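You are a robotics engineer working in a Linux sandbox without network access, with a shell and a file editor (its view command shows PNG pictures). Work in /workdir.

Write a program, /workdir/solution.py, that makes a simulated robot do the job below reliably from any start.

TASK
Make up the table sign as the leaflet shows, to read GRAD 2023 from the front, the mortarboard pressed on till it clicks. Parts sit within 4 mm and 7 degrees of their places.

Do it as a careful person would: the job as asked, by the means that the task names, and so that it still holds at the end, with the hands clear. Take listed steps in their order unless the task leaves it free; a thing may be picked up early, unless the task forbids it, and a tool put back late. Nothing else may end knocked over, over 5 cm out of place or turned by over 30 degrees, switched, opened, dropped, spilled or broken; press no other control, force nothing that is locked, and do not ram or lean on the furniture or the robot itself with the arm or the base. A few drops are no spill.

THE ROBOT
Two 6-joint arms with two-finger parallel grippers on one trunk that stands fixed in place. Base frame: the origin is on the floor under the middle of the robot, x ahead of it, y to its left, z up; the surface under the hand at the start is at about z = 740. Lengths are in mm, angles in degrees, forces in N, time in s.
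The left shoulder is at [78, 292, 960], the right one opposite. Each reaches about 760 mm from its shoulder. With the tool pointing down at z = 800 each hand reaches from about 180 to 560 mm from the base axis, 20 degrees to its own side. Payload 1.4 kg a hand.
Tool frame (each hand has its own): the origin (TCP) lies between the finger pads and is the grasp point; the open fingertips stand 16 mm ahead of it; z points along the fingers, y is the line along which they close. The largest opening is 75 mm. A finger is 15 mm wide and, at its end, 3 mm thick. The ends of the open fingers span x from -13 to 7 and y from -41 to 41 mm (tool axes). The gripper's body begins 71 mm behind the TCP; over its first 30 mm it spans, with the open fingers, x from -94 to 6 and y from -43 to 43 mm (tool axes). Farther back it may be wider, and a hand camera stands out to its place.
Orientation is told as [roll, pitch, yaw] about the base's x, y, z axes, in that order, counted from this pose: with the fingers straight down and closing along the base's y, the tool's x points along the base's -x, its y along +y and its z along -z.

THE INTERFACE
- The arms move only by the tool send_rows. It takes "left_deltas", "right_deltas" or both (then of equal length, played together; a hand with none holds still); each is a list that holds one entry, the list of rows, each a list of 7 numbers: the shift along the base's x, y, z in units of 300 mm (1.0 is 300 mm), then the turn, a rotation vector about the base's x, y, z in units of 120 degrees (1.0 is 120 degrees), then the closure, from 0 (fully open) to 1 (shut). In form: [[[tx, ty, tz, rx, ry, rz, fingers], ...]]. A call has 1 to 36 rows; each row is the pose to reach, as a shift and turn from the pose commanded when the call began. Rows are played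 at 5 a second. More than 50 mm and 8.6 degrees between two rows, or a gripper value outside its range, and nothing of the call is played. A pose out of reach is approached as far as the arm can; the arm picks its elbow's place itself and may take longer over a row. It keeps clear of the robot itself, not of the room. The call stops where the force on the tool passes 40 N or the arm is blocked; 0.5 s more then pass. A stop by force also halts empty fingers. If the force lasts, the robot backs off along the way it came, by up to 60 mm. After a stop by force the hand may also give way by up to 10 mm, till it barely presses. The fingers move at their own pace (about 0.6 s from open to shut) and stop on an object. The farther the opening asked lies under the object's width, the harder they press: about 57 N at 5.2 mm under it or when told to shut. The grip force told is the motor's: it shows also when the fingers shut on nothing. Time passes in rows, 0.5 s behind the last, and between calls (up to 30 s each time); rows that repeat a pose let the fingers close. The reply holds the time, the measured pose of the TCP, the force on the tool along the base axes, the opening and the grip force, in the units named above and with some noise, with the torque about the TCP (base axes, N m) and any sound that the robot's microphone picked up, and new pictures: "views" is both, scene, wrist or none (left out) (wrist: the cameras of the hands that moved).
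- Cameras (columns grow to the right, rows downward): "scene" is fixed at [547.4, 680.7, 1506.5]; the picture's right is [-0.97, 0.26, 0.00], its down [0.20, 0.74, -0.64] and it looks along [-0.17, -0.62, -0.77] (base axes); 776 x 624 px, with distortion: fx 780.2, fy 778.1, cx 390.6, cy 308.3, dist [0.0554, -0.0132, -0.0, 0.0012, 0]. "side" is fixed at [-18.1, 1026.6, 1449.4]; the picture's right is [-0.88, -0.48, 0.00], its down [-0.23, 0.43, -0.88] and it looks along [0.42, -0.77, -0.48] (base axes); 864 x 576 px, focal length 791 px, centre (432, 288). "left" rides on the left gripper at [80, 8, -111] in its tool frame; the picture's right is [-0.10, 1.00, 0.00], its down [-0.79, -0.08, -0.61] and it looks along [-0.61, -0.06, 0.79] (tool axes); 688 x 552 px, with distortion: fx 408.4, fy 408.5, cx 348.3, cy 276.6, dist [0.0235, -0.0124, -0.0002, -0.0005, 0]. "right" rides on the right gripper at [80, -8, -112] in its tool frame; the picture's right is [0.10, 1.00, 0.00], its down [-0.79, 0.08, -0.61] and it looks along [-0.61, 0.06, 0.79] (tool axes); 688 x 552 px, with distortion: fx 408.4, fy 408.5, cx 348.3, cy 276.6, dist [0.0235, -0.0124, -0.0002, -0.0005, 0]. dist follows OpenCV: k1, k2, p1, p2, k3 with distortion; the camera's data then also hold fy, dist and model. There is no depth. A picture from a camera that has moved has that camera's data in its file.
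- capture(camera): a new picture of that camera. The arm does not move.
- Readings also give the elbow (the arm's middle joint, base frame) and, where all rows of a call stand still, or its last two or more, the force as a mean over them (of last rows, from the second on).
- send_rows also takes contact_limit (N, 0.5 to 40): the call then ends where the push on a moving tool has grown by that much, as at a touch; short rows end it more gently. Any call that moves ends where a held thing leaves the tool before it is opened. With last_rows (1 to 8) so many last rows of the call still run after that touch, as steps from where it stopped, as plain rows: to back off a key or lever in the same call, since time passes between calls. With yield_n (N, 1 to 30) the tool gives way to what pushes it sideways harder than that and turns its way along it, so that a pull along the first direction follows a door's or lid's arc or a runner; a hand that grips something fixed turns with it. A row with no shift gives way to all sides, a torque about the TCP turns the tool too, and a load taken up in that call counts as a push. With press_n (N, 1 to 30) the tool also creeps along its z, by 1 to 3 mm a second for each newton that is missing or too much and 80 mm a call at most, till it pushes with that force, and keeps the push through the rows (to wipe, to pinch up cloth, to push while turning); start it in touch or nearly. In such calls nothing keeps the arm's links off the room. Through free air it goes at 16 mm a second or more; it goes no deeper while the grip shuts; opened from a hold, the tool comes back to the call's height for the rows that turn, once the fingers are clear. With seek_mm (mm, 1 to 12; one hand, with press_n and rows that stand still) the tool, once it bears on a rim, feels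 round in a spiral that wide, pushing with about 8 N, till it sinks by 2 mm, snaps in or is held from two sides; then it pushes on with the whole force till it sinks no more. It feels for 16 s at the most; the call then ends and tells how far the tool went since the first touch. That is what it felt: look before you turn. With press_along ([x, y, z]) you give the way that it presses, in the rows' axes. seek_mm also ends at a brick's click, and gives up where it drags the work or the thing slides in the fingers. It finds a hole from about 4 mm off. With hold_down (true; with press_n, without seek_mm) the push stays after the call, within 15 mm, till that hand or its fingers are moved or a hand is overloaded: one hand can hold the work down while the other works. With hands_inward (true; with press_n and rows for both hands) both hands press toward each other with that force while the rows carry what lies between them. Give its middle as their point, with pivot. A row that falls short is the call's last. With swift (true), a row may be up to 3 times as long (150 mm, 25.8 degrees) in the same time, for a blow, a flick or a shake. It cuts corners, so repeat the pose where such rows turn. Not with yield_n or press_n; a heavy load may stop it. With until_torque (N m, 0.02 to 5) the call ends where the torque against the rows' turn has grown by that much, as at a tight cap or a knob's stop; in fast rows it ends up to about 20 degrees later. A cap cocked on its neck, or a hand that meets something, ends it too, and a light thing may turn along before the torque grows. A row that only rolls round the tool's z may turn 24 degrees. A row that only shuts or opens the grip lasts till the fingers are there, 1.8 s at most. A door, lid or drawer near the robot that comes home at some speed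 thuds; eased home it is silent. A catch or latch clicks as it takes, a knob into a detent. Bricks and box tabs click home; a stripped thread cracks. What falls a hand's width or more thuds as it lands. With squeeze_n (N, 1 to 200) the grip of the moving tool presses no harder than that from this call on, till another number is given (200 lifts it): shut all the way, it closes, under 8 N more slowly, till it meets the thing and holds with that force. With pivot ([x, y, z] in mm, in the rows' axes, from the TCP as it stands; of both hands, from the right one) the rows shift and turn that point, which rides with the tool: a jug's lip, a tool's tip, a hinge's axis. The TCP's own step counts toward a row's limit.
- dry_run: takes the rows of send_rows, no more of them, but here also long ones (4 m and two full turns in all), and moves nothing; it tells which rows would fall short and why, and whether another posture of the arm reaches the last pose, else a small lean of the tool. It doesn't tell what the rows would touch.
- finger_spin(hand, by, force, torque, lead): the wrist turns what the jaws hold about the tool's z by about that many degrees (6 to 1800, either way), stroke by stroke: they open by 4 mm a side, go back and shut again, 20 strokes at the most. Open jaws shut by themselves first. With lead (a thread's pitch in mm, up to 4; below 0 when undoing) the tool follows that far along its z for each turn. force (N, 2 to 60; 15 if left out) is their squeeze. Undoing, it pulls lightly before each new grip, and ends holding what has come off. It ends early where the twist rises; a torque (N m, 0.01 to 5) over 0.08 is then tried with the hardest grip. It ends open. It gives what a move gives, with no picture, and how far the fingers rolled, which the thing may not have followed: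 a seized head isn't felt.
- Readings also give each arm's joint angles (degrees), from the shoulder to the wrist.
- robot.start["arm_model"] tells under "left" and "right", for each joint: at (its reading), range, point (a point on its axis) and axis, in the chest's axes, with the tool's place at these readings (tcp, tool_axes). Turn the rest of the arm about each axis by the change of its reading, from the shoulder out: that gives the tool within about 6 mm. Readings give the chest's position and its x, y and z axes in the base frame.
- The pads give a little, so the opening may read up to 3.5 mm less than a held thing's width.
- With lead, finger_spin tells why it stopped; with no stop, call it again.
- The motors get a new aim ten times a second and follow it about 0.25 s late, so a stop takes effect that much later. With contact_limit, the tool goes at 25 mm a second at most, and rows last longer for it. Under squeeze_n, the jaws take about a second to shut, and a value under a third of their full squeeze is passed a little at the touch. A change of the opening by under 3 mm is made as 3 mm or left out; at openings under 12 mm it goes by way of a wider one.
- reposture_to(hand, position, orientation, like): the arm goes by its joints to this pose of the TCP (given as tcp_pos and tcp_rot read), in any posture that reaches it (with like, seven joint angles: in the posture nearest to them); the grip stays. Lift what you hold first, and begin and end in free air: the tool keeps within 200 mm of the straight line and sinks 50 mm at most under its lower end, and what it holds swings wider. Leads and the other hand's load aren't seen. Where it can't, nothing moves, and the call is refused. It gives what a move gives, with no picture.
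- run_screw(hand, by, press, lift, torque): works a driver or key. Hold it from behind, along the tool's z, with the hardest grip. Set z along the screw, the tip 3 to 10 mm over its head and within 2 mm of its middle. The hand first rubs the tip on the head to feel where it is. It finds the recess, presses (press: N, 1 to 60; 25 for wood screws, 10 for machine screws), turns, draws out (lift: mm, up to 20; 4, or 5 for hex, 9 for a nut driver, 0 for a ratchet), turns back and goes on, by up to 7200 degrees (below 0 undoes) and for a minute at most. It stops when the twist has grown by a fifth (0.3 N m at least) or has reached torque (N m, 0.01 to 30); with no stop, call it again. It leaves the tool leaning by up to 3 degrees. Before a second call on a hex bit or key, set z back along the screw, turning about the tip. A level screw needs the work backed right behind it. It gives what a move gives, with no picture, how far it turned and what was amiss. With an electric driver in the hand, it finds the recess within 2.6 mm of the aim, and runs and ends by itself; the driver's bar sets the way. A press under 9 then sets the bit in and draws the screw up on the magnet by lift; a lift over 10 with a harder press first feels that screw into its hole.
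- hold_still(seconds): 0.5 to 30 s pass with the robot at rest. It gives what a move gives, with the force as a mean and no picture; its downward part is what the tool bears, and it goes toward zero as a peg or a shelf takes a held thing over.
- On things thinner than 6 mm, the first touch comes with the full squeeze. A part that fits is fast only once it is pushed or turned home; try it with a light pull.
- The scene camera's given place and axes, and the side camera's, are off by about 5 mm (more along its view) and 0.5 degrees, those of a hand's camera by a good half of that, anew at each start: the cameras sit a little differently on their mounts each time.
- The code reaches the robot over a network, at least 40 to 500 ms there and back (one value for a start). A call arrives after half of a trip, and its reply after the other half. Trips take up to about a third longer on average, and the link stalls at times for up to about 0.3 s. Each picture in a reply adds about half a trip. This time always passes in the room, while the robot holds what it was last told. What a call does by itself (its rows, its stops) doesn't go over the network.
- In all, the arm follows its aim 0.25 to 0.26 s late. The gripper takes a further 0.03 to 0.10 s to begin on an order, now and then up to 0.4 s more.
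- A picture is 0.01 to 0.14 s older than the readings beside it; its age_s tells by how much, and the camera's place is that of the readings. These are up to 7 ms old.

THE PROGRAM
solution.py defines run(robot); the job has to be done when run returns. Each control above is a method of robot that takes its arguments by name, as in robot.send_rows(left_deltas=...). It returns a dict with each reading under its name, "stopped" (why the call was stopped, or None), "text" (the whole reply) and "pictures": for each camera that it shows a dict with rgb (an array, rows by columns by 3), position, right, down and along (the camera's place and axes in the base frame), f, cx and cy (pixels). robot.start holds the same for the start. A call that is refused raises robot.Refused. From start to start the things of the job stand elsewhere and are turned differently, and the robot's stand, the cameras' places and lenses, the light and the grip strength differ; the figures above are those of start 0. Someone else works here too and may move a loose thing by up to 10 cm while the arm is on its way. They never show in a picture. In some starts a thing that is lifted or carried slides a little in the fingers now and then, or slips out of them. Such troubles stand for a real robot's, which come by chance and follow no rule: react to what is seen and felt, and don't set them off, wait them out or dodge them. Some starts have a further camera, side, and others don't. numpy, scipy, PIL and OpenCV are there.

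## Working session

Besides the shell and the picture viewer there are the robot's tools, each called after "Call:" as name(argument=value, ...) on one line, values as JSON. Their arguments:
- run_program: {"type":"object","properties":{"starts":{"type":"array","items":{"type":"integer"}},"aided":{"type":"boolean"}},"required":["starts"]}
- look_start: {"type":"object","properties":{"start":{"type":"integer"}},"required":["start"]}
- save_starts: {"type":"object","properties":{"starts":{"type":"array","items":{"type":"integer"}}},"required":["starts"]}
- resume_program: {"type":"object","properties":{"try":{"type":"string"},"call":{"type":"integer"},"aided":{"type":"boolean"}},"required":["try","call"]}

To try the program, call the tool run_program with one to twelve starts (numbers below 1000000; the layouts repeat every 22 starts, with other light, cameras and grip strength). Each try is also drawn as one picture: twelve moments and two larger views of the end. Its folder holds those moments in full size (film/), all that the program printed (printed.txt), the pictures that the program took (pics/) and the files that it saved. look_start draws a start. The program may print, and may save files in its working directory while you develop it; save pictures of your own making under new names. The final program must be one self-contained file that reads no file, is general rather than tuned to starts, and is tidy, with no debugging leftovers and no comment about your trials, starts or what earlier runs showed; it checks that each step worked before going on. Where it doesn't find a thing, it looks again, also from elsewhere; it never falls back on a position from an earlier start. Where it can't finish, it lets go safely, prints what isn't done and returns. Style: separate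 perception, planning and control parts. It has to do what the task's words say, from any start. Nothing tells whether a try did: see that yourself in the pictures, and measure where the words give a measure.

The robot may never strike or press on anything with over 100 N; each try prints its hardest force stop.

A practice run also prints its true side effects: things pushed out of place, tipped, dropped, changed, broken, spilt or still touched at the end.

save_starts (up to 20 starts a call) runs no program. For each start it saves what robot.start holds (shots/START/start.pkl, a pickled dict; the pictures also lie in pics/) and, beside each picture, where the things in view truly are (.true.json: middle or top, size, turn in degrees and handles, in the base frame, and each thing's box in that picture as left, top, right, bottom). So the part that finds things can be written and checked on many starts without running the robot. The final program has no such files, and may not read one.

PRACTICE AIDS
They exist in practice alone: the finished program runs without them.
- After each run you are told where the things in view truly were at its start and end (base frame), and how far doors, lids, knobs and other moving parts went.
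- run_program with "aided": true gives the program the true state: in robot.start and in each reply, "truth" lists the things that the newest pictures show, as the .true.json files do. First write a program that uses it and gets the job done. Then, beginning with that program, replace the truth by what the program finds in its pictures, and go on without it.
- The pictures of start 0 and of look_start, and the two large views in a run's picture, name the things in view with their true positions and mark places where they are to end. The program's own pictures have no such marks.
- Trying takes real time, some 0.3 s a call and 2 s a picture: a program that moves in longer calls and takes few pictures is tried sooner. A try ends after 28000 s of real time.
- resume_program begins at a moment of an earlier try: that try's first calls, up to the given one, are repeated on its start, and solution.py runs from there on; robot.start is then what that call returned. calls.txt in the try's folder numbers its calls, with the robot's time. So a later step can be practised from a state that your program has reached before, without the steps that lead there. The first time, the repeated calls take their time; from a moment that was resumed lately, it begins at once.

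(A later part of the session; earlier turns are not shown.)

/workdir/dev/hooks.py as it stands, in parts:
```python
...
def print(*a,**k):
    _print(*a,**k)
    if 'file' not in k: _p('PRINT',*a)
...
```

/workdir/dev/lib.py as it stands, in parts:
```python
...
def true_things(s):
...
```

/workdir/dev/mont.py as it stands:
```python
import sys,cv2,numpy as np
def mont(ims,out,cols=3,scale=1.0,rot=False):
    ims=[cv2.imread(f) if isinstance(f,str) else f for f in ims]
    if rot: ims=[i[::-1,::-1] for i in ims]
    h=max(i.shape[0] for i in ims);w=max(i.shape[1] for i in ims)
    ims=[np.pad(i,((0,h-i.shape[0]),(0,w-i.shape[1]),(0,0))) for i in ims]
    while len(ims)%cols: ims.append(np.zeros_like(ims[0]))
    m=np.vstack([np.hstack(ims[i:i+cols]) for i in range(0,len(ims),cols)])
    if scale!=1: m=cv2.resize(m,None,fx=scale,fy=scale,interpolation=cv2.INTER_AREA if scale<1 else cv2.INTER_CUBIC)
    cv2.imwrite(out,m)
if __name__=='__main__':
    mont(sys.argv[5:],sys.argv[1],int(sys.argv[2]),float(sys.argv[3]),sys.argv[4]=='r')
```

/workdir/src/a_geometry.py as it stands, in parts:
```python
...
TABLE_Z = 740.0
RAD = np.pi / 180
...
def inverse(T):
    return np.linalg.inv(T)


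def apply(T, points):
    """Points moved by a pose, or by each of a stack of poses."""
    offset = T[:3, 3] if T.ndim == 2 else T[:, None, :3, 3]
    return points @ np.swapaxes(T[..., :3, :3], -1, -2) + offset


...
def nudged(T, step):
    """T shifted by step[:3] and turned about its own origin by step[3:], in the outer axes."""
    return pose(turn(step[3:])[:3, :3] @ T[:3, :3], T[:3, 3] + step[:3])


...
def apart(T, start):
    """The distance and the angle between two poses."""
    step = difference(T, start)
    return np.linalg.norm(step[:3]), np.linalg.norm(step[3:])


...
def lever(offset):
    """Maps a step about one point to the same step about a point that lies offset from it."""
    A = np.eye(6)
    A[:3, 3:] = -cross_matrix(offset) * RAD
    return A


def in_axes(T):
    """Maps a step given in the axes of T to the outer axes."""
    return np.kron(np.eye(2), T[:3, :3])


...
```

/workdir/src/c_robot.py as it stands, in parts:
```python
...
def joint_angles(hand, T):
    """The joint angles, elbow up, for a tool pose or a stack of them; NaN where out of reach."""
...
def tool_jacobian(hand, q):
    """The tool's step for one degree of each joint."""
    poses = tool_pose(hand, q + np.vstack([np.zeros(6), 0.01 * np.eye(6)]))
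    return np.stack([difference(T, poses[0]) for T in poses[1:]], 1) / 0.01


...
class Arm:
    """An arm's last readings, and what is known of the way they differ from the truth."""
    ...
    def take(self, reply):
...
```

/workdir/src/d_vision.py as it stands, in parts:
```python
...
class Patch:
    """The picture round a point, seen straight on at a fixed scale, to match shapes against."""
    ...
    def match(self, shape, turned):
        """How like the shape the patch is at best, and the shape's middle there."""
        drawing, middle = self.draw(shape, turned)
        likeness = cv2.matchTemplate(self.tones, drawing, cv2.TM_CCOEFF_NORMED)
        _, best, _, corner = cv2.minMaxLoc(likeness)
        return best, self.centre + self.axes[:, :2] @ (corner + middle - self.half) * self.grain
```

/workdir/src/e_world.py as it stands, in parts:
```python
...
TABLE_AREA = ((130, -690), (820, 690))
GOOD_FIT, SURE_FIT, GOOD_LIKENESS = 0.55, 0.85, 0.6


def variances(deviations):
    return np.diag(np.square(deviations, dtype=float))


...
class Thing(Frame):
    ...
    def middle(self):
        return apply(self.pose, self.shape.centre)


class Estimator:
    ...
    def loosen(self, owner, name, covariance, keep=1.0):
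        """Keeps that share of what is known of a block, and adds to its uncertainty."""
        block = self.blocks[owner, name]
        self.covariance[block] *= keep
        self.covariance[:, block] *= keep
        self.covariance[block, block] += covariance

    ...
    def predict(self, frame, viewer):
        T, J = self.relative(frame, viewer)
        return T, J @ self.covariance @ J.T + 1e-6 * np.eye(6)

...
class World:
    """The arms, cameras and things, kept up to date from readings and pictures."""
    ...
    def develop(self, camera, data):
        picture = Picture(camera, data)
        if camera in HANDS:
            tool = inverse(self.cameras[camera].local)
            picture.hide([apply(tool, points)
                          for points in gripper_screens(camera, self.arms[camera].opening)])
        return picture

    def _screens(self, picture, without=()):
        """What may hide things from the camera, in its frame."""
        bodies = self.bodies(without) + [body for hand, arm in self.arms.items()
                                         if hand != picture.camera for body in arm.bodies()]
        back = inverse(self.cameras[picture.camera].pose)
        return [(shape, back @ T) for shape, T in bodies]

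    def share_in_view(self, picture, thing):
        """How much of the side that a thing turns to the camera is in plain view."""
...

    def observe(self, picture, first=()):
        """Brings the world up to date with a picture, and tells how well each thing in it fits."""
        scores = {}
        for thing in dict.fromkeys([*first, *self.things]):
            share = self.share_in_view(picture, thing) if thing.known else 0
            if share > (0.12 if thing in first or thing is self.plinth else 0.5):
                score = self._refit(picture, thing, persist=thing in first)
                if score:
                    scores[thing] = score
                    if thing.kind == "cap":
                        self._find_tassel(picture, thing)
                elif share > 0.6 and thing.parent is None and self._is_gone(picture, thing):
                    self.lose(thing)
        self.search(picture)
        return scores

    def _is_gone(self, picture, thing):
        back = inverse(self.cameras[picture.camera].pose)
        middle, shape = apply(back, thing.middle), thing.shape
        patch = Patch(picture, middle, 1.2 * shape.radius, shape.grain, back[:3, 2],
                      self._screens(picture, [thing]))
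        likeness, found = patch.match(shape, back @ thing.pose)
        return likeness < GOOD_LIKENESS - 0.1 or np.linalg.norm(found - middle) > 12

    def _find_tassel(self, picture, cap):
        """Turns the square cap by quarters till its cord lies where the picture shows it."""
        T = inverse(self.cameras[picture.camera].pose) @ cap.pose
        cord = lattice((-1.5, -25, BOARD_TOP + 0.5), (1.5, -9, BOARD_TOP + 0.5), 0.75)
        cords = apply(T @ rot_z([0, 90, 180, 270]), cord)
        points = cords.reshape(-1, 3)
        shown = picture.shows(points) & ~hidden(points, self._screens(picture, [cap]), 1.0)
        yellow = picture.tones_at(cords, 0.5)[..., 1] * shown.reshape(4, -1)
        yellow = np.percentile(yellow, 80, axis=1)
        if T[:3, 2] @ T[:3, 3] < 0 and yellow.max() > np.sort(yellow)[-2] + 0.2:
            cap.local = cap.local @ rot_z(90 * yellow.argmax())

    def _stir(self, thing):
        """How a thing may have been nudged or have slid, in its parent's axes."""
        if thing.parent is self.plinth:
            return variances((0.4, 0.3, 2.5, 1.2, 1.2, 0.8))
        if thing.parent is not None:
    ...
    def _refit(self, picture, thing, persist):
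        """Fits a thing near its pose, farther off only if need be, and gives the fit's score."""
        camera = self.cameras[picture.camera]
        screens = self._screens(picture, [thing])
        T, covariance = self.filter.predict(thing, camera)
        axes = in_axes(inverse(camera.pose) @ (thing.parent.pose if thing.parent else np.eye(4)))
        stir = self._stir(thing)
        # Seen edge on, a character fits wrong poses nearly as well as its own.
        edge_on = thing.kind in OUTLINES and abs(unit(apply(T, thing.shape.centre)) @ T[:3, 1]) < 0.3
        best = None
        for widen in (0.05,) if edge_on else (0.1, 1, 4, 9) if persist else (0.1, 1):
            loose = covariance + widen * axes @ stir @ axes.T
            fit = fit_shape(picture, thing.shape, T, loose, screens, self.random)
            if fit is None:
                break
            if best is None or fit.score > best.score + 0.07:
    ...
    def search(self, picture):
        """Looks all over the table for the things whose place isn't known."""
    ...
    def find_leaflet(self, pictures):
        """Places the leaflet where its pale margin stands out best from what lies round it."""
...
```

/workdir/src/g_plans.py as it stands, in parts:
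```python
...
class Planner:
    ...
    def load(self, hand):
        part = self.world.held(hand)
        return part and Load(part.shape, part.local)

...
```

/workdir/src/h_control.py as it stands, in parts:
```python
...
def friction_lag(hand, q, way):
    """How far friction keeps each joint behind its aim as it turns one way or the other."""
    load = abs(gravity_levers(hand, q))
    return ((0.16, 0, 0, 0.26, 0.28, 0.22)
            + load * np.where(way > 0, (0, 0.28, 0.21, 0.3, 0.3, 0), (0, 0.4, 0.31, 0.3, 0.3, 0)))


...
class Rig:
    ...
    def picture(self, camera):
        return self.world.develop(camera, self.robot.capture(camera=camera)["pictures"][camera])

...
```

View /workdir/runs/012_start9/film.png

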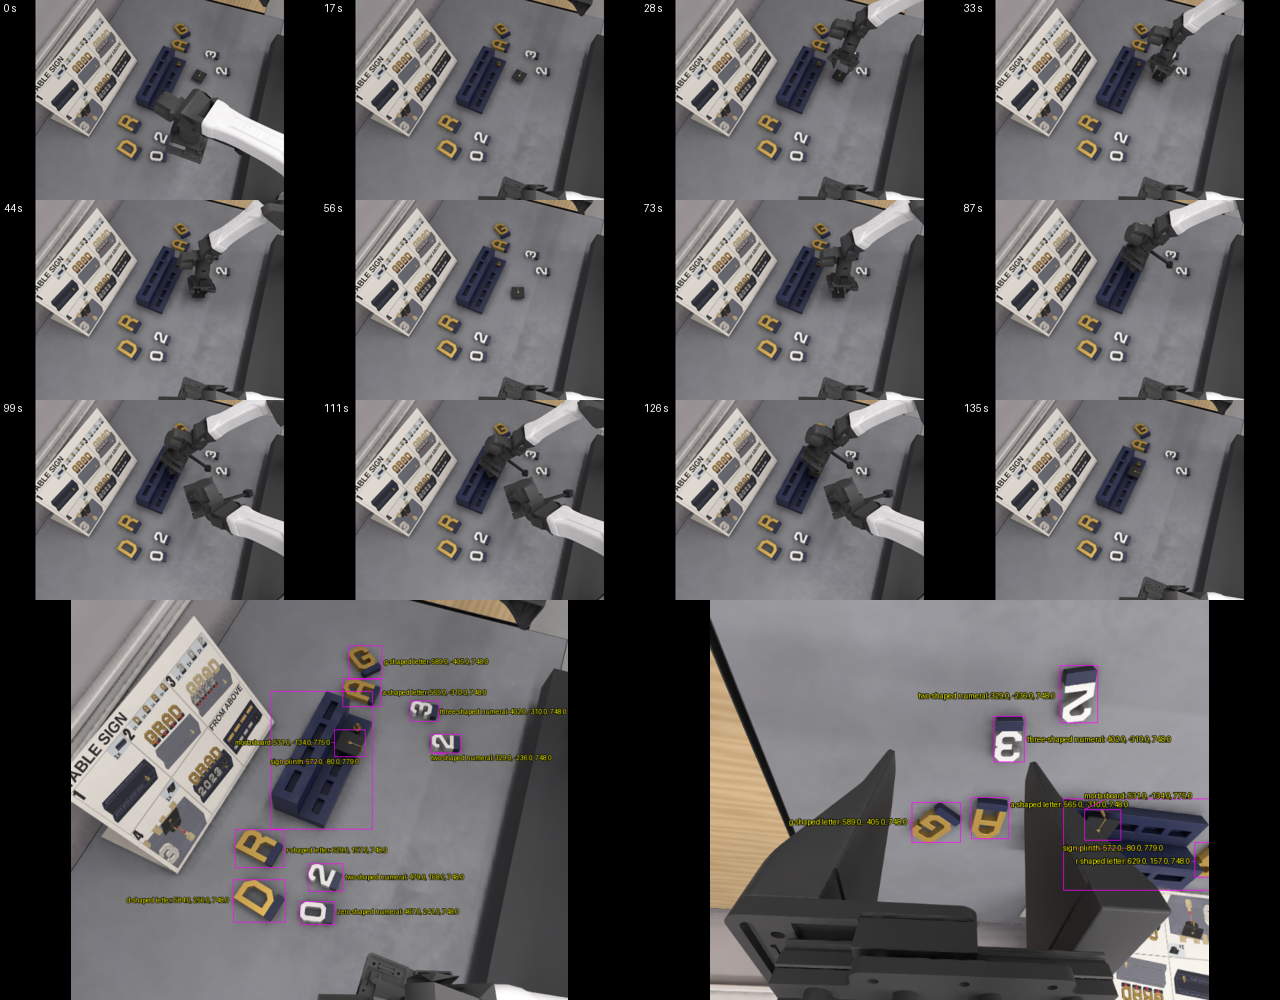

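```bash
cd /workdir/runs/012_start9; python3 ../../dev/mont.py /workdir/dev/m.png 2 0.8 n o004_right.jpg o008_right.jpg o005_scene.jpg o026_right.jpg; sed -n 1,9p log.txt | cut -c1-200
```

```text
[0 0]    pic 1 scene    ('NEW', ['plinth', 'G', 'R', 'A', '2', '0', '3'])  6.0s
[0 0]    pic 2 side pl:0.82 G:0.76 R:0.77 A:0.78 0:0.88 3:0.59   ('NEW', ['D', '2'])  2.4s
[0 0]    pic 3 left pl:0.73 R:0.74 D:0.70 0:0.73 2:0.71     0.2s
[0 0]    pic 4 right pl:0.72   ('NEW', ['cap'])  0.9s
[0 0] SURVEY
[2 15]    travel l [-20.  -5. 100.  78.  90. -20.] err [-0.11, -0.31, 0.29, 0.08, 0.37, 0.22] [ 272.5  396.6 1020.8]
[4 17]    travel r [-20.  -5. 100.  78.  90. -20.] err [-0.43, -0.36, 0.35, -0.24, -0.05, -0.48] [ 253.4 -410.1 1021.9]
[5 17]    pic 5 scene pl:0.88 R:0.90 A:0.81 D:0.79 0:0.78 2:0.84 3:0.78  ('LOST', ['cap'])   2.6s
[6 17]    pic 6 side pl:0.83 G:0.77 R:0.75 A:0.76 D:0.84 2:0.75 0:0.87 2:0.77 3:0.59     1.6s
```

View /workdir/dev/m.png

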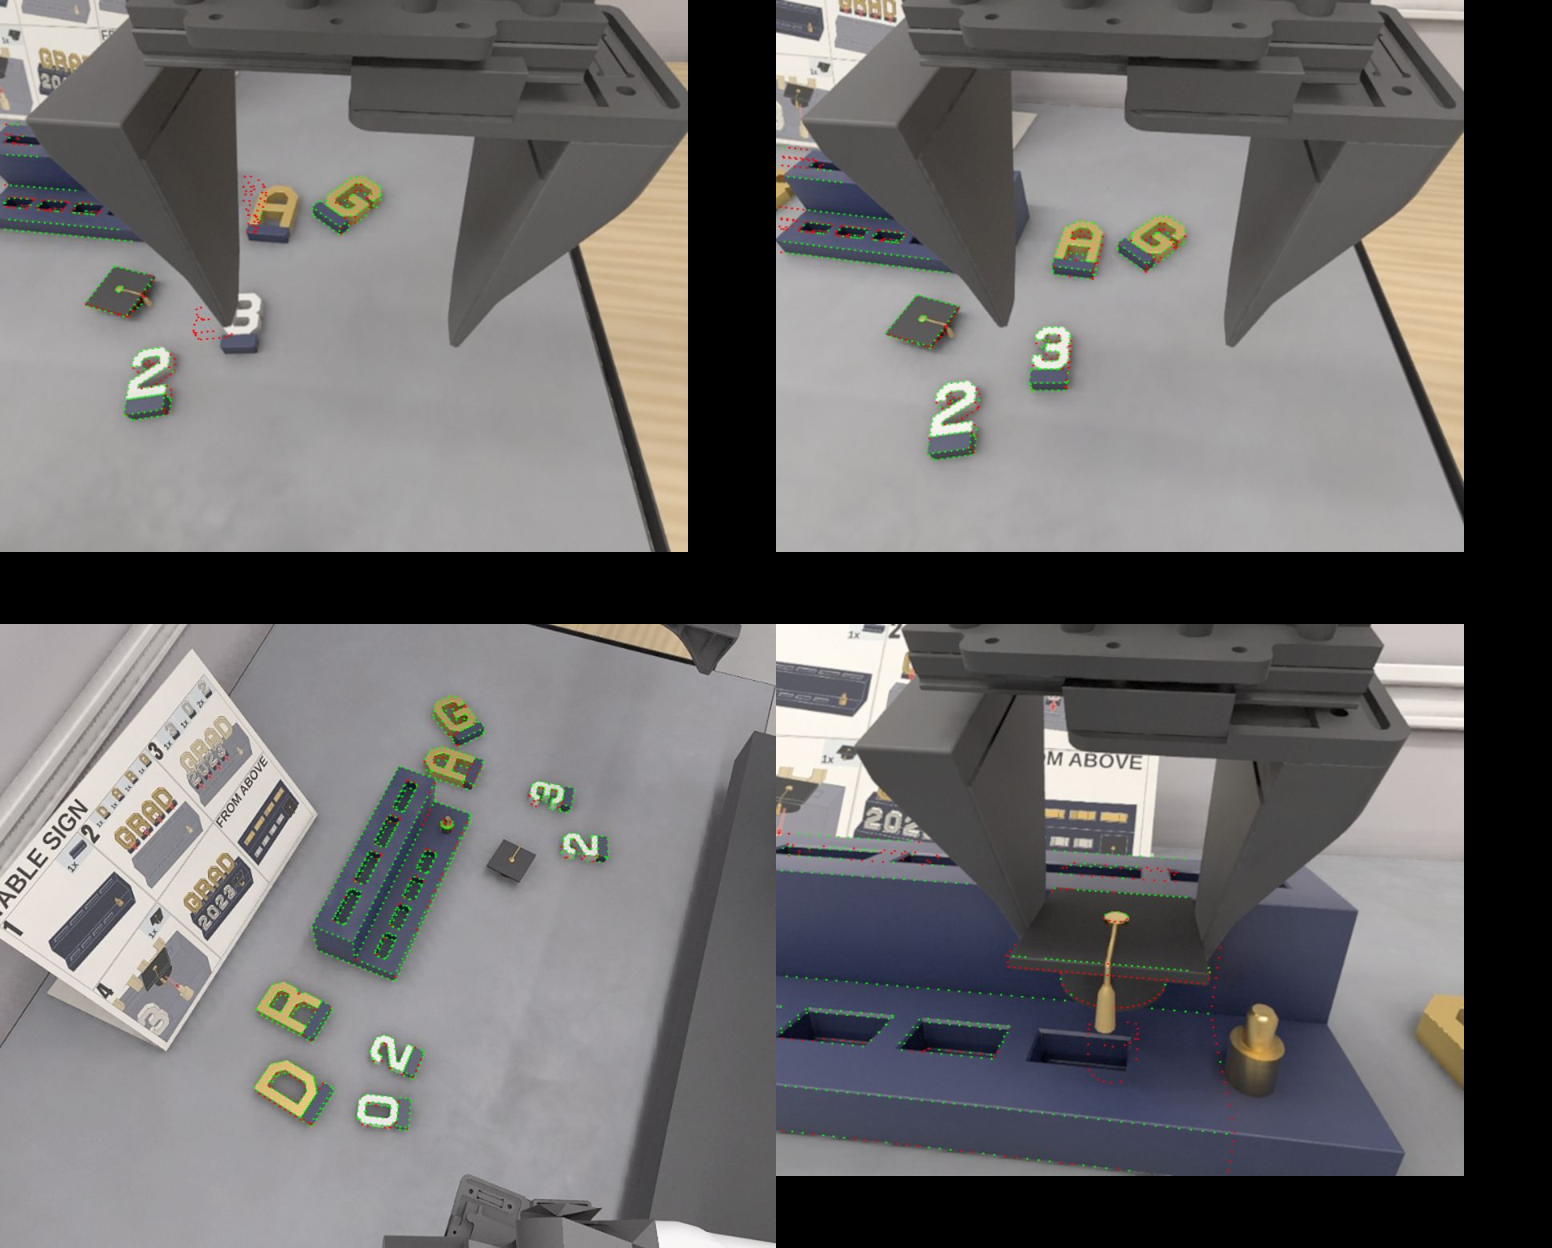

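```bash
cd /workdir/runs/012_start1; python3 ../../dev/mont.py /workdir/dev/m.png 2 0.9 n o021_right.jpg o025_right.jpg o022_left.jpg o024_left.jpg; cd /workdir; cat > dev/t_small.py <<'EOF'
exec(open('/workdir/dev/lib.py').read())
M=pickle.load(open(f'/workdir/runs/{sys.argv[1]}/moves.pkl','rb'));h=sys.argv[2]
prev=None
for i,(name,k,r,aims) in enumerate(M):
    a=Arm(h);a.take(r)
    if name=='send_rows' and h+'_deltas' in k and prev is not None:
        row=np.array(k[h+'_deltas'][0][-1]);aim=nudged(aims[h],np.r_[row[:3]*300,row[3:6]*120]);qa=joint_angles(h,aim);q0=joint_angles(h,aims[h])
        if np.linalg.norm(row[:3]*300)<float(sys.argv[3]): print(i,'daim',qa-q0,'dq',a.q-prev,'lag',qa-a.q,'model',friction_lag(h,a.q,np.sign(qa-a.q)))
    prev=a.q
EOF
python3 dev/t_small.py 012_start1 right 25 | cut -c1-220 | sed -E 's/ +/ /g' | head -24
```

```text
6 daim [-0.33 3.01 0.82 -3.42 -0.09 0. ] dq [-0.2 2.84 0.94 -3.51 -0.13 -0.15] lag [-0.15 0.88 -0.05 0.13 -0.19 -0.23] model [0.16 0.48 0.28 0.27 0.29 0.22]
7 daim [0. 0. 0. 0. 0. 0.] dq [-0. 0.22 0.02 0.08 -0.01 -0.06] lag [-0.15 0.66 -0.07 0.05 -0.18 -0.17] model [0.16 0.47 0.28 0.27 0.29 0.22]
12 daim [ 0. 0.05 0.33 0.83 0.12 -0.67] dq [ 0.08 0.23 0.43 0.33 0.36 -0.22] lag [ 0.19 0.4 0.44 0.15 0.25 -0.36] model [0.16 0.61 0.26 0.28 0.29 0.22]
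13 daim [-0.39 -1.22 0.27 -1.06 -0.7 -0.23] dq [-0.14 -0.04 0.43 -0.75 -0.35 -0.3 ] lag [-0.06 -0.78 0.28 -0.17 -0.1 -0.28] model [0.16 0.87 0.26 0.28 0.29 0.22]
14 daim [-0.14 -0.03 -0.79 0.47 0.51 0.54] dq [-0.16 0.01 -0.61 0.6 0. 0.04] lag [-0.04 -0.82 0.1 -0.29 0.41 0.21] model [0.16 0.87 0.26 0.28 0.29 0.22]
15 daim [-0.16 -0.03 0.58 -0.52 0.15 0.03] dq [-0.04 -0.07 0.39 -0.67 0.27 0.2 ] lag [-0.16 -0.78 0.29 -0.14 0.29 0.05] model [0.16 0.87 0.26 0.28 0.29 0.22]
16 daim [-0.04 -0.03 0.04 0.54 -0.67 -0.4 ] dq [-0.01 0.03 0.31 0. -0.27 -0.15] lag [-0.18 -0.84 0.02 0.4 -0.11 -0.2 ] model [0.16 0.87 0.26 0.28 0.29 0.22]
17 daim [-0. 0. -0.63 0.14 0.51 0. ] dq [-0.02 -0.05 -0.2 0.28 0.28 -0.02] lag [-0.16 -0.79 -0.41 0.26 0.13 -0.18] model [0.16 0.87 0.39 0.28 0.29 0.22]
18 daim [ 0. 0. -0.04 -0.65 -0.51 0. ] dq [-0.06 0.05 -0.41 0.05 -0.26 -0.03] lag [-0.1 -0.84 -0.04 -0.44 -0.13 -0.14] model [0.16 0.87 0.39 0.28 0.29 0.22]
21 daim [ 0.13 1.95 1.48 -2.05 -0.46 0. ] dq [ 0.05 0.24 0.53 -1.66 -0.32 0.04] lag [ 0.14 0.43 0.74 -0.37 0. 0.01] model [0.16 0.61 0.26 0.28 0.29 0.22]
22 daim [ 0. 0. 0.34 -0.13 0.49 -0.25] dq [ 0.09 -0.02 0.97 -0.39 0.43 -0.07] lag [ 0.05 0.45 0.11 -0.11 0.06 -0.18] model [0.16 0.61 0.26 0.28 0.28 0.22]
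23 daim [-0.24 0.25 -0.6 -0.41 -0.55 0. ] dq [-0.12 0.03 -0.02 -0.45 -0.09 0.03] lag [-0.08 0.67 -0.48 -0.07 -0.4 -0.2 ] model [0.16 0.61 0.39 0.28 0.29 0.22]
24 daim [-0.1 1.68 2.19 -3.15 -0.11 0. ] dq [-0.15 1.31 1.22 -2.4 -0.16 -0.06] lag [-0.03 1.04 0.49 -0.82 -0.34 -0.14] model [0.16 0.61 0.26 0.28 0.29 0.22]
25 daim [ 0. 0.57 0.44 -1.01 0. 0. ] dq [ 0.02 0.05 -0.04 -0.01 0. 0.02] lag [-0.04 1.56 0.97 -1.82 -0.35 -0.16] model [0.16 0.61 0.26 0.28 0.29 0.22]
26 daim [ 0. 0.59 0.4 -0.99 0. 0. ] dq [-0.01 -0. 0.13 -0.12 -0. -0.01] lag [-0.04 2.16 1.24 -2.69 -0.35 -0.15] model [0.16 0.61 0.26 0.28 0.29 0.22]
27 daim [ 0. 0.62 0.37 -0.98 0. 0. ] dq [ 0.02 0.03 0.02 -0.05 0. 0.02] lag [-0.05 2.75 1.59 -3.62 -0.35 -0.17] model [0.16 0.61 0.26 0.28 0.29 0.22]
28 daim [ 0. 0.63 0.33 -0.97 0. 0. ] dq [ 0.02 0.03 0.02 -0.05 0. 0.02] lag [-0.07 3.35 1.9 -4.53 -0.35 -0.19] model [0.16 0.61 0.26 0.28 0.29 0.22]
29 daim [ 0. 0.65 0.3 -0.95 0. 0. ] dq [ 0. 0.04 0.03 -0.07 0. 0. ] lag [-0.07 3.97 2.16 -5.42 -0.35 -0.19] model [0.16 0.61 0.26 0.28 0.29 0.22]
30 daim [ 0. 0.67 0.26 -0.94 0. 0. ] dq [-0.01 0.08 -0.1 0. 0.01 0.09] lag [-0.07 4.56 2.52 -6.36 -0.36 -0.28] model [0.16 0.61 0.26 0.28 0.29 0.22]
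31 daim [ 0. 0.69 0.23 -0.92 0. 0. ] dq [ 0.01 0.05 0. -0.06 0. 0.01] lag [-0.07 5.2 2.75 -7.22 -0.36 -0.29] model [0.16 0.61 0.26 0.28 0.29 0.22]
32 daim [ 0. 0.71 0.2 -0.91 0. 0. ] dq [-0.02 0.12 0.08 -0.13 -0.08 -0.02] lag [-0.06 5.79 2.87 -8. -0.28 -0.26] model [0.16 0.61 0.26 0.28 0.29 0.22]
33 daim [ 0. 0.73 0.16 -0.89 0. 0. ] dq [-0.01 0.03 0.04 -0.06 -0.01 -0.11] lag [-0.04 6.49 3. -8.83 -0.27 -0.15] model [0.16 0.61 0.26 0.28 0.29 0.22]
34 daim [ 0. 0.75 0.13 -0.88 0. 0. ] dq [ 0.05 -0.01 0.06 -0.11 0.07 -0.05] lag [-0.09 7.24 3.06 -9.6 -0.34 -0.1 ] model [0.16 0.61 0.26 0.28 0.29 0.22]
35 daim [ 0. 0.76 0.1 -0.86 0. 0. ] dq [-0.01 0.02 0.03 -0.04 -0.01 -0.11] lag [ -0.07 7.98 3.13 -10.42 -0.32 0.01] model [0.16 0.61 0.26 0.28 0.29 0.22]
```

View /workdir/dev/m.png

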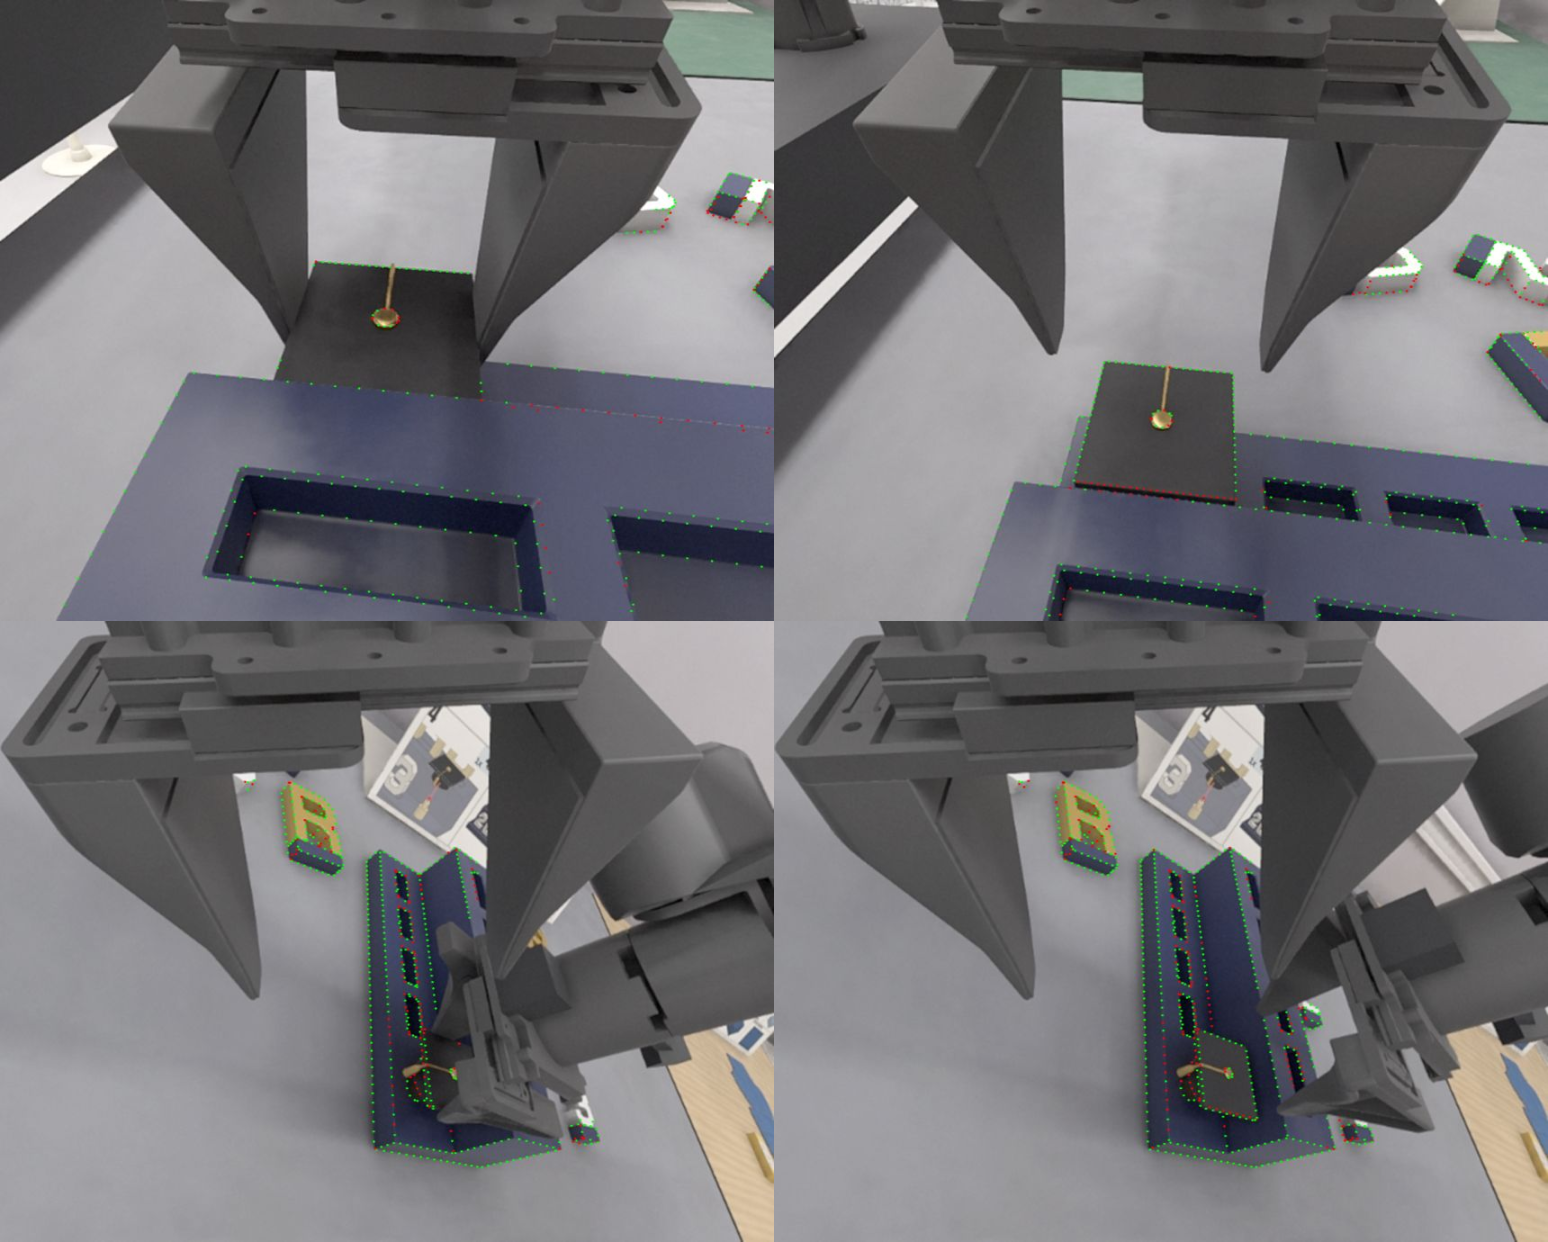

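```bash
cd /workdir; python3 - <<'EOF'
import json,glob
for f in sorted(glob.glob('shots/[0-3]/pics/*scene.true.json')):
    for t in json.load(open(f))['things']:
        if t['name'] in('mortarboard',): print(t)
EOF
cat dev/fit_cap.py | head -50; cat dev/t_find.py; ls runs/012_start1/pics | head -8
```

```text
{'name': 'mortarboard', 'centre': [516.0, -76.0, 751.0], 'size': [54.0, 58.0, 22.0], 'yaw': 167.0, 'tilt': 0, 'foot_top_z': [740.0, 762.0], 'box': [247, 231, 291, 272]}
{'name': 'mortarboard', 'centre': [392.0, -150.0, 751.0], 'size': [54.0, 58.0, 22.0], 'yaw': -138.0, 'tilt': 0, 'foot_top_z': [740.0, 762.0], 'box': [397, 246, 452, 279]}
{'name': 'mortarboard', 'centre': [390.0, -44.0, 751.0], 'size': [54.0, 58.0, 22.0], 'yaw': 177.0, 'tilt': 0, 'foot_top_z': [740.0, 762.0], 'box': [271, 297, 314, 333]}
{'name': 'mortarboard', 'centre': [289.0, -209.0, 751.0], 'size': [54.0, 58.0, 22.0], 'yaw': -69.0, 'tilt': 0, 'foot_top_z': [740.0, 762.0], 'box': [298, 412, 347, 451]}
exec(open('/workdir/dev/lib.py').read())
V=pickle.load(open('/tmp/views.pkl','rb'))
def build(x):
    B,lo,top,cr,br,bt,ro=x
    s=shape_of('cap')
    E=prism_edges(rectangle(-B,-B,B,B),lo,top,ro)+prism_edges(circle((0,0),cr),0,lo,smooth=True,ends=(-1,))+prism_edges(circle((0,0),br,10),top,bt,smooth=True,ends=(1,))
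    def dist(p): return np.minimum(box_distance(p,(-B,-B,lo),(B,B,top)),cylinder_distance(p,(0,0),cr,0,top))
    return Shape(s.low,s.high,dist,E)
views=[]
for s,h,d,C,scr,things in V:
    for k,T,oth in things:
        if k=='cap' and np.linalg.norm((inverse(C)@T)[:3,3])<330:
            p=Picture(h,d);p.screen=scr;views.append((p,inverse(C)@T,[(shape_of(a),inverse(C)@b) for a,b in oth]))
print(len(views))
rng=np.random.default_rng(0)
def score(x,show=False):
    sh=build(x);sc=[];ims=[]
    for p,T,oth in views:
        A=in_axes(T);f=fit_shape(p,sh,T,A@variances((1,1,.2,.1,.1,1))@A.T,oth,rng)
        if f is None: continue
        sc.append(f.score)
        if show:
            o=visible_outline(p,sh,f.pose,oth);px,n,_=project_outline(p,o,f.pose);off,w=nearest_edges(p,px,n,1.5)
            c=np.clip(px.mean(0),70,(618,482)).astype(int);im=cv2.resize((255*(p.rgb[c[1]-70:c[1]+70,c[0]-70:c[0]+70,::-1]/255.)**.55).astype(np.uint8),None,fx=3,fy=3,interpolation=cv2.INTER_CUBIC)
            for q,ok in zip(px,(w>0)&(abs(off)<.8)): cv2.circle(im,tuple(np.round(((q-c+70.5)*3-.5)*16).astype(int)),12,(0,255,0) if ok else (0,0,255),-1,cv2.LINE_AA,4)
            ims.append(im)
    if show: mont(ims[:12],'dev/m.png',4,1,True)
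    return np.mean(sc)
score(np.array([27,16.5,20.5,17,4,22,.9]),True)

for kind in ('GRAD','203',['plinth']):
  vs=[]
  for s,h,d,C,scr,things in V[::2]:
    for k,T,oth in things:
        if k in kind and np.linalg.norm((inverse(C)@T)[:3,3])<(260 if k!='plinth' else 300):
            p=Picture(h,d);p.screen=scr;vs.append((k,p,inverse(C)@T,[(shape_of(a),inverse(C)@b) for a,b in oth]))
  vs=vs[:25]
  for ro in (0,0.5,0.8,1.1,1.4,1.8):
    sc=[];dz=[];rs=[]
    for k,p,T,oth in vs:
        sh=plinth_shape(ro) if k=='plinth' else character_shape(k,ro)
        f=fit_shape(p,sh,T,variances((.5,.5,1,.3,.3,.3)),oth,rng)
        if f is None: continue
        o=visible_outline(p,sh,f.pose,oth);px,n,_=project_outline(p,o,f.pose);off,w=nearest_edges(p,px,n,1.5)
        sc.append(f.score);dz.append(np.linalg.norm(f.pose[:3,3])-np.linalg.norm(T[:3,3]));rs.append(np.mean(abs(off[w>0])))
    print(kind,len(sc),ro,np.round([np.mean(sc),np.mean(rs),np.mean(dz),np.std(dz)],3).tolist())
exec(open('/workdir/dev/lib.py').read())
ims=[]
for s in map(int,sys.argv[1:]):
    st=pickle.load(open(f'shots/{s}/start.pkl','rb'));t0=time.time()
    w=World(st);pics=[w.develop(c,st['pictures'][c]) for c in ('scene','side','left','right') if c in st['pictures']]
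    w.find_leaflet(pics);t1=time.time()
    for p in pics:
        seen=w.follow(p);w.search(p)
    tr=true_things(s);msg=''
    for t in w.things:
        if not t.known: msg+=f' {t.kind}:-';continue
        e=min([(np.linalg.norm(t.middle-apply(T,t.shape.centre)),apart(t.pose,T)[1]) for k,T in tr if k==t.kind] or [(-1,-1)])
        msg+=f' {t.kind}:{e[0]:.0f}/{e[1]:.0f}'+('!!!' if e[0]>12 or e[1]>8 else '')+('m'*t.misses)
    print(s,f'{t1-t0:.1f} {time.time()-t1:.1f}s',w.leaflet.known,msg,flush=True)
    if len(sys.argv)<4: ims+=[draw(w,p,1) for p in pics]
if ims: mont(ims,'dev/m.png',2 if len(ims)<5 else 4,1 if len(ims)<5 else 0.6)
000_left.json
000_left.png
000_right.json
000_right.png
000_scene.json
000_scene.png
000_side.json
000_side.png
```

```bash
cd /workdir; python3 - <<'EOF'
def sub(f,a,b,n=1):
    s=open(f).read();assert s.count(a)>=1,(f,a);open(f,'w').write(s.replace(a,b) if n==0 else s.replace(a,b,n))
f='/workdir/src/e_world.py'
s=open(f).read()
a=s.index('    def observe(self');b=s.index('    def _find_tassel')
s=s[:a]+'''    def observe(self, picture, first=()):
        """Brings the world up to date with a picture, and tells how well each thing in it fits."""
        scores = {}
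        in_view = [thing for thing in self.things if thing.known]
        # Things in full view go first: a piece of a thing is easily taken for another piece.
        in_view.sort(key=lambda thing: thing not in first and self.share_in_view(picture, thing) < 0.8)
        for thing in dict.fromkeys([*first, *in_view]):
            share = self.share_in_view(picture, thing) if thing.known else 0
            least = 0.12 if thing in first or thing is self.plinth else 0.5
            if share < least or (share < 0.8 and thing not in first and self._is_vague(picture, thing)):
                continue
            score = self._refit(picture, thing, persist=thing in first)
            if score:
                scores[thing] = score
                if thing.kind == "cap":
                    self._find_tassel(picture, thing)
            elif share > 0.6 and thing.parent is None and self._is_gone(picture, thing):
                self.lose(thing)
        self.search(picture)
        return scores

    def _is_vague(self, picture, thing):
        covariance = self.filter.predict(thing, self.cameras[picture.camera])[1]
        return covariance[0, 0] + covariance[1, 1] > VAGUE ** 2

    def _look_for(self, picture, thing, within):
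        """How like a thing the picture is near its place, and where it shows the thing's middle."""
        back = inverse(self.cameras[picture.camera].pose)
        shape = thing.shape
        patch = Patch(picture, apply(back, thing.middle), shape.radius + within, shape.grain,
                      back[:3, 2], self._screens(picture, [thing]))
        likeness, found = patch.match(shape, back @ thing.pose)
        return likeness, found - patch.centre, patch.axes[:, :2]

    def _is_gone(self, picture, thing):
        likeness, offset, _ = self._look_for(picture, thing, 10)
        return likeness < GOOD_LIKENESS - 0.1 or np.linalg.norm(offset) > 12

    def _narrowed(self, picture, thing, T, covariance):
        """A vague pose and its covariance, once the thing's look has been matched in the picture."""
        likeness, offset, axes = self._look_for(picture, thing, 45)
        if likeness < GOOD_LIKENESS:
            return T, covariance
        H = axes.T @ lever(T[:3, :3] @ thing.shape.centre)[:3]
        gain = covariance @ H.T @ np.linalg.inv(H @ covariance @ H.T + thing.shape.grain ** 2 * np.eye(2))
        return nudged(T, gain @ axes.T @ offset), covariance - gain @ H @ covariance

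'''+s[b:]
open(f,'w').write(s)
sub(f,'''        T, covariance = self.filter.predict(thing, camera)
        axes = in_axes(inverse(camera.pose) @ (thing''','''        T, covariance = self.filter.predict(thing, camera)
        if self._is_vague(picture, thing):
            T, covariance = self._narrowed(picture, thing, T, covariance)
        axes = in_axes(inverse(camera.pose) @ (thing''')
sub(f,"GOOD_FIT, SURE_FIT, GOOD_LIKENESS = 0.55, 0.85, 0.6\n","GOOD_FIT, SURE_FIT, GOOD_LIKENESS = 0.55, 0.85, 0.6\nVAGUE = 7.0\n")
EOF
cat > dev/t_find.py <<'EOF'
exec(open('/workdir/dev/lib.py').read())
_lose=World.lose
def lose(w,t): w.lost.append(t.kind);_lose(w,t)
World.lose=lose
for s in map(int,sys.argv[1:]):
    st=pickle.load(open(f'shots/{s}/start.pkl','rb'));t0=time.time()
    w=World(st);pics=[w.develop(c,st['pictures'][c]) for c in ('scene','side','left','right') if c in st['pictures']]
    w.lost=[];w.find_leaflet(pics);t1=time.time();n=[]
    for p in pics:
        sc=w.observe(p);n.append(f"{p.camera[0]}{len(sc)}"+(f"({sc[w.plinth]:.2f})" if w.plinth in sc else ''))
    tr=true_things(s);msg='';worst=0
    for t in w.things:
        if not t.known: msg+=f' {t.kind}:-';continue
        e=min([(np.linalg.norm(t.middle-apply(T,t.shape.centre)),apart(t.pose,T)[1]) for k,T in tr if k==t.kind] or [(-1,-1)])
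        worst=max(worst,e[0])
        if e[0]>12 or e[1]>8: msg+=f' {t.kind}:{e[0]:.0f}/{e[1]:.0f}!!!'
    dz=''
    cap=w.parts[-1]
    if cap.known:
        w.filter.loosen(cap,'local',variances((2,2,2,.01,.01,1)))
        ok=[bool(w.share_in_view(p,cap)>.8 and w._refit(p,cap,False)) for p in pics]
        b=w.filter.blocks[cap,'local'];dz=f"capdz {cap.local[2,3]-TABLE_Z:.1f} {sum(ok)}"
    print(s,f'{time.time()-t1:.0f}s',w.leaflet.known,*n,f'worst {worst:.0f}',msg,'LOST' if w.lost else '',*w.lost,dz,flush=True)
EOF
(python3 dev/t_find.py $(seq 0 19) > /tmp/a.txt 2>&1 & python3 dev/t_find.py $(seq 20 39) > /tmp/b.txt 2>&1; wait); cat /tmp/a.txt /tmp/b.txt
```

```text
0 11s True s0 s5(0.85) l6(0.78) r3(0.87) worst 4   capdz 1.3 3
1 7s True s0 s8(0.85) l7(0.83) r4(0.94) worst 6   capdz 0.6 2
2 12s True s0 s5 l5(0.80) r5(0.68) worst 3  G:- A:-  capdz 1.0 4
3 4s True s0 s9(0.91) l0 r7(0.66) worst 7   capdz 1.7 3
4 4s True s0 s9(0.78) l7(0.83) r1 worst 6   capdz 3.1 2
5 9s True s0 s5(0.79) l3 r4(0.90) worst 7  A:-  capdz 0.9 2
6 4s True s0 s7(0.83) l7(0.80) r7(0.76) worst 6   capdz 1.2 3
7 4s True s0 s7(0.88) l5(0.74) r8(0.74) worst 9   capdz 1.5 3
8 3s True s0 s10(0.82) l5(0.89) r7(0.70) worst 6   capdz 1.2 3
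9 7s True s0 s6(0.83) l5(0.72) r5(0.78) worst 6   capdz 1.5 3
10 3s True s0 s8(0.90) l0 r4(0.83) worst 4   capdz 1.7 2
11 6s True s0 s5(0.79) l4(0.75) r4(0.69) worst 5   capdz 0.9 2
12 7s True s0 s5(0.86) l5(0.81) r4(0.81) worst 6   capdz 0.5 2
13 5s True s0 s6(0.80) l5(0.82) r6(0.81) worst 3   capdz 1.1 4
14 6s True s0 s8(0.90) l5(0.76) r6(0.77) worst 2   capdz 0.9 2
15 4s True s0 s8(0.65) l5(0.82) r3(0.81) worst 5   capdz 1.1 3
16 6s True s0 s5 l3(0.77) r3(0.80) worst 2  LOST 2 capdz 1.5 3
17 5s True s0 s7(0.90) l5(0.82) r4(0.92) worst 3   capdz 1.5 2
18 3s True s0 s9(0.78) l0 r5(0.72) worst 10   capdz 0.9 2
19 6s True s0 s6(0.71) l5(0.73) r3(0.85) worst 3   capdz 1.3 3
20 5s True s0 s8(0.80) l7(0.80) r6(0.77) worst 2   capdz 1.4 3
21 6s True s0 s9(0.83) l7(0.73) r3(0.74) worst 6   capdz 1.4 3
22 6s True s0 s8(0.90) l6(0.59) r4(0.86) worst 6   capdz 1.1 3
23 6s True s0 s5(0.88) l8(0.85) r5(0.89) worst 2   capdz 1.3 4
24 10s True s0 s8(0.78) l6(0.80) r3(0.79) worst 6   capdz 1.3 3
25 5s True s0 s8(0.85) l0 r4(0.77) worst 3   capdz 1.3 3
26 5s True s0 s9(0.82) l7(0.79) r1 worst 3   capdz 3.7 2
27 5s True s0 s7(0.82) l7(0.68) r4(0.92) worst 4   capdz 1.7 2
28 4s True s0 s9(0.81) l7(0.78) r7(0.74) worst 1   capdz 1.4 4
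29 4s True s0 s8(0.77) l3 r5(0.83) worst 5   capdz 1.3 3
30 5s True s0 s9(0.78) l5(0.77) r7(0.77) worst 5  LOST G capdz 1.4 4
31 5s True s0 s7(0.80) l2(0.81) r6(0.72) worst 5   capdz 1.1 3
32 3s True s0 s9(0.86) l6(0.86) r4(0.85) worst 4   capdz 0.4 3
33 9s True s0 s7(0.80) l5(0.72) r4(0.79) worst 6  cap:-  
34 8s True s0 s3 l7(0.79) r4(0.80) worst 5  cap:- LOST cap 
35 4s True s0 s8(0.79) l4(0.79) r6(0.68) worst 3   capdz 1.1 4
36 6s True s0 s8(0.88) l4(0.78) r4(0.75) worst 2   capdz 1.4 3
37 7s True s0 s5(0.82) l4(0.76) r3(0.81) worst 4  cap:-  
38 5s True s0 s6 l6(0.82) r5(0.73) worst 7  LOST 2 capdz 0.8 4
39 13s True s0 s6(0.83) l3(0.77) r4(0.86) worst 2  A:-  capdz 1.6 1
```

```bash
cd /workdir; cat > dev/t_stiff.py <<'EOF'
exec(open('/workdir/dev/lib.py').read())
h='right'
for run in ('012_start1','012_start9'):
    M=pickle.load(open(f'/workdir/runs/{run}/moves.pkl','rb'));L=[];T=[]
    for i,(name,k,r,aims) in enumerate(M):
        a=Arm(h);a.take(r)
        if name=='send_rows' and h+'_deltas' in k and len(k[h+'_deltas'][0])==3 and r[h+'_force'][2]>5:
            row=np.array(k[h+'_deltas'][0][-1]);aim=nudged(aims[h],np.r_[row[:3]*300,row[3:6]*120]);lag=joint_angles(h,aim)-a.q
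            J=tool_jacobian(h,a.q);J=np.r_[J[:3]/1000/RAD,J[3:]]
            tau=-J.T@np.r_[r[h+'_force'],r[h+'_wrist_torque']];L.append(lag);T.append(tau);print(lag,tau,r[h+'_force'],r[h+'_wrist_torque'])
    L=np.array(L);T=np.array(T);print('Nm/rad',np.array([np.polyfit(L[:,j]*RAD,T[:,j],1)[0] for j in range(6)]))
EOF
python3 dev/t_stiff.py | sed -E 's/ +/ /g'
```

```text
[-0.04 1.56 0.97 -1.82 -0.35 -0.16] [ 0.43 1.73 0.34 -0.64 -0.19 -0.02] [-0.7, -2.4, 5.1] [-0.03, 0.05, 0.02]
[-0.04 2.16 1.24 -2.69 -0.35 -0.15] [-0.25 2.83 1.08 -0.5 0.09 -0.08] [-1.6, -1.0, 7.5] [0.0, 0.06, 0.0]
[-0.05 2.75 1.59 -3.62 -0.35 -0.17] [ 0.23 3.97 1.79 -0.43 -0.08 -0.07] [-0.6, -1.4, 10.1] [0.02, 0.08, -0.03]
[-0.07 3.35 1.9 -4.53 -0.35 -0.19] [-0.22 5.11 2.38 -0.49 0.03 -0.07] [-1.4, -0.9, 12.9] [-0.01, 0.07, 0.01]
[-0.07 3.97 2.16 -5.42 -0.35 -0.19] [-0.41 5.71 2.83 -0.39 0.14 -0.09] [-1.4, -0.2, 14.2] [-0.01, 0.12, 0.0]
[-0.07 4.56 2.52 -6.36 -0.36 -0.28] [-0.49 6.89 2.91 -0.94 0.13 -0.16] [-3.0, -1.8, 17.8] [0.0, 0.1, 0.0]
[-0.07 5.2 2.75 -7.22 -0.36 -0.29] [-0.47 7.49 3.14 -1.05 0.07 -0.13] [-3.1, -2.1, 19.4] [-0.05, 0.09, 0.03]
[-0.06 5.79 2.87 -8. -0.28 -0.26] [ 0.1 8.91 3.61 -1.11 -0.16 0.05] [-3.1, -4.6, 22.5] [0.31, -0.15, 0.17]
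[-0.04 6.49 3. -8.83 -0.27 -0.15] [-0.41 8.84 3.1 -1.55 -0.03 0.04] [-5.1, -5.4, 23.0] [0.3, -0.2, 0.24]
[-0.09 7.24 3.06 -9.6 -0.34 -0.1 ] [-0.13 10.73 4.27 -1.46 0.04 0.03] [-4.2, -5.3, 27.4] [0.39, 0.01, 0.23]
[ -0.07 7.98 3.13 -10.42 -0.32 0.01] [-0.5 10.64 3.78 -1.87 -0.12 -0. ] [-6.0, -6.1, 27.8] [0.21, -0.25, 0.23]
Nm/rad [ 409.37 81.9 84.82 9.1 -102.05 22.38]
[ 0.06 1.36 0.53 -1.11 0.31 0.13] [-0.11 2.79 1.59 0.32 -0.08 0.05] [-0.5, 0.0, 6.3] [-0.08, 0.16, 0.02]
[ 0.1 1.99 0.64 -1.16 0.35 0.18] [-0.28 2.86 1.61 0.31 0.01 0.01] [-0.7, 0.3, 6.5] [-0.04, 0.21, 0.01]
[ 0.11 2.64 0.95 -2.13 0.31 0.11] [ 0.13 2.88 0.65 -0.43 -0.17 0.15] [-3.9, -1.8, 7.9] [-0.07, 0.24, 0.04]
[ 0.07 3.21 1.07 -1.74 0.19 0.14] [-0.39 3.77 0.68 -0.59 -0.12 0.06] [-6.4, -1.4, 10.3] [-0.1, 0.2, -0.07]
[ 0.01 3.91 1.22 -2.63 0.12 0.16] [-0.69 5.1 1.52 -0.41 -0.05 0.06] [-6.4, -0.8, 13.3] [-0.14, 0.37, -0.06]
[ 0.02 4.69 1.24 -3.35 0.02 0.11] [-0.46 6.14 2.01 -0.36 -0.19 0.06] [-6.8, -1.3, 15.8] [-0.18, 0.45, -0.12]
[-0.04 5.37 1.44 -4.3 -0.14 0.13] [-0.8 7.48 2.16 -0.56 -0.1 -0.01] [-9.7, -1.6, 19.4] [-0.08, 0.44, -0.15]
[-0.06 6.2 1.23 -4.82 -0.41 0.15] [-0.56 7.94 1.91 -0.85 -0.31 0.01] [-11.5, -2.6, 21.1] [-0.14, 0.44, -0.23]
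[-0.08 6.94 1.43 -5.81 -0.52 0.12] [-0.8 9.22 2.37 -0.86 -0.31 0. ] [-13.0, -2.6, 24.2] [-0.15, 0.45, -0.25]
Nm/rad [218.34 72.21 48.42 12.04 16.08 -36.33]
```

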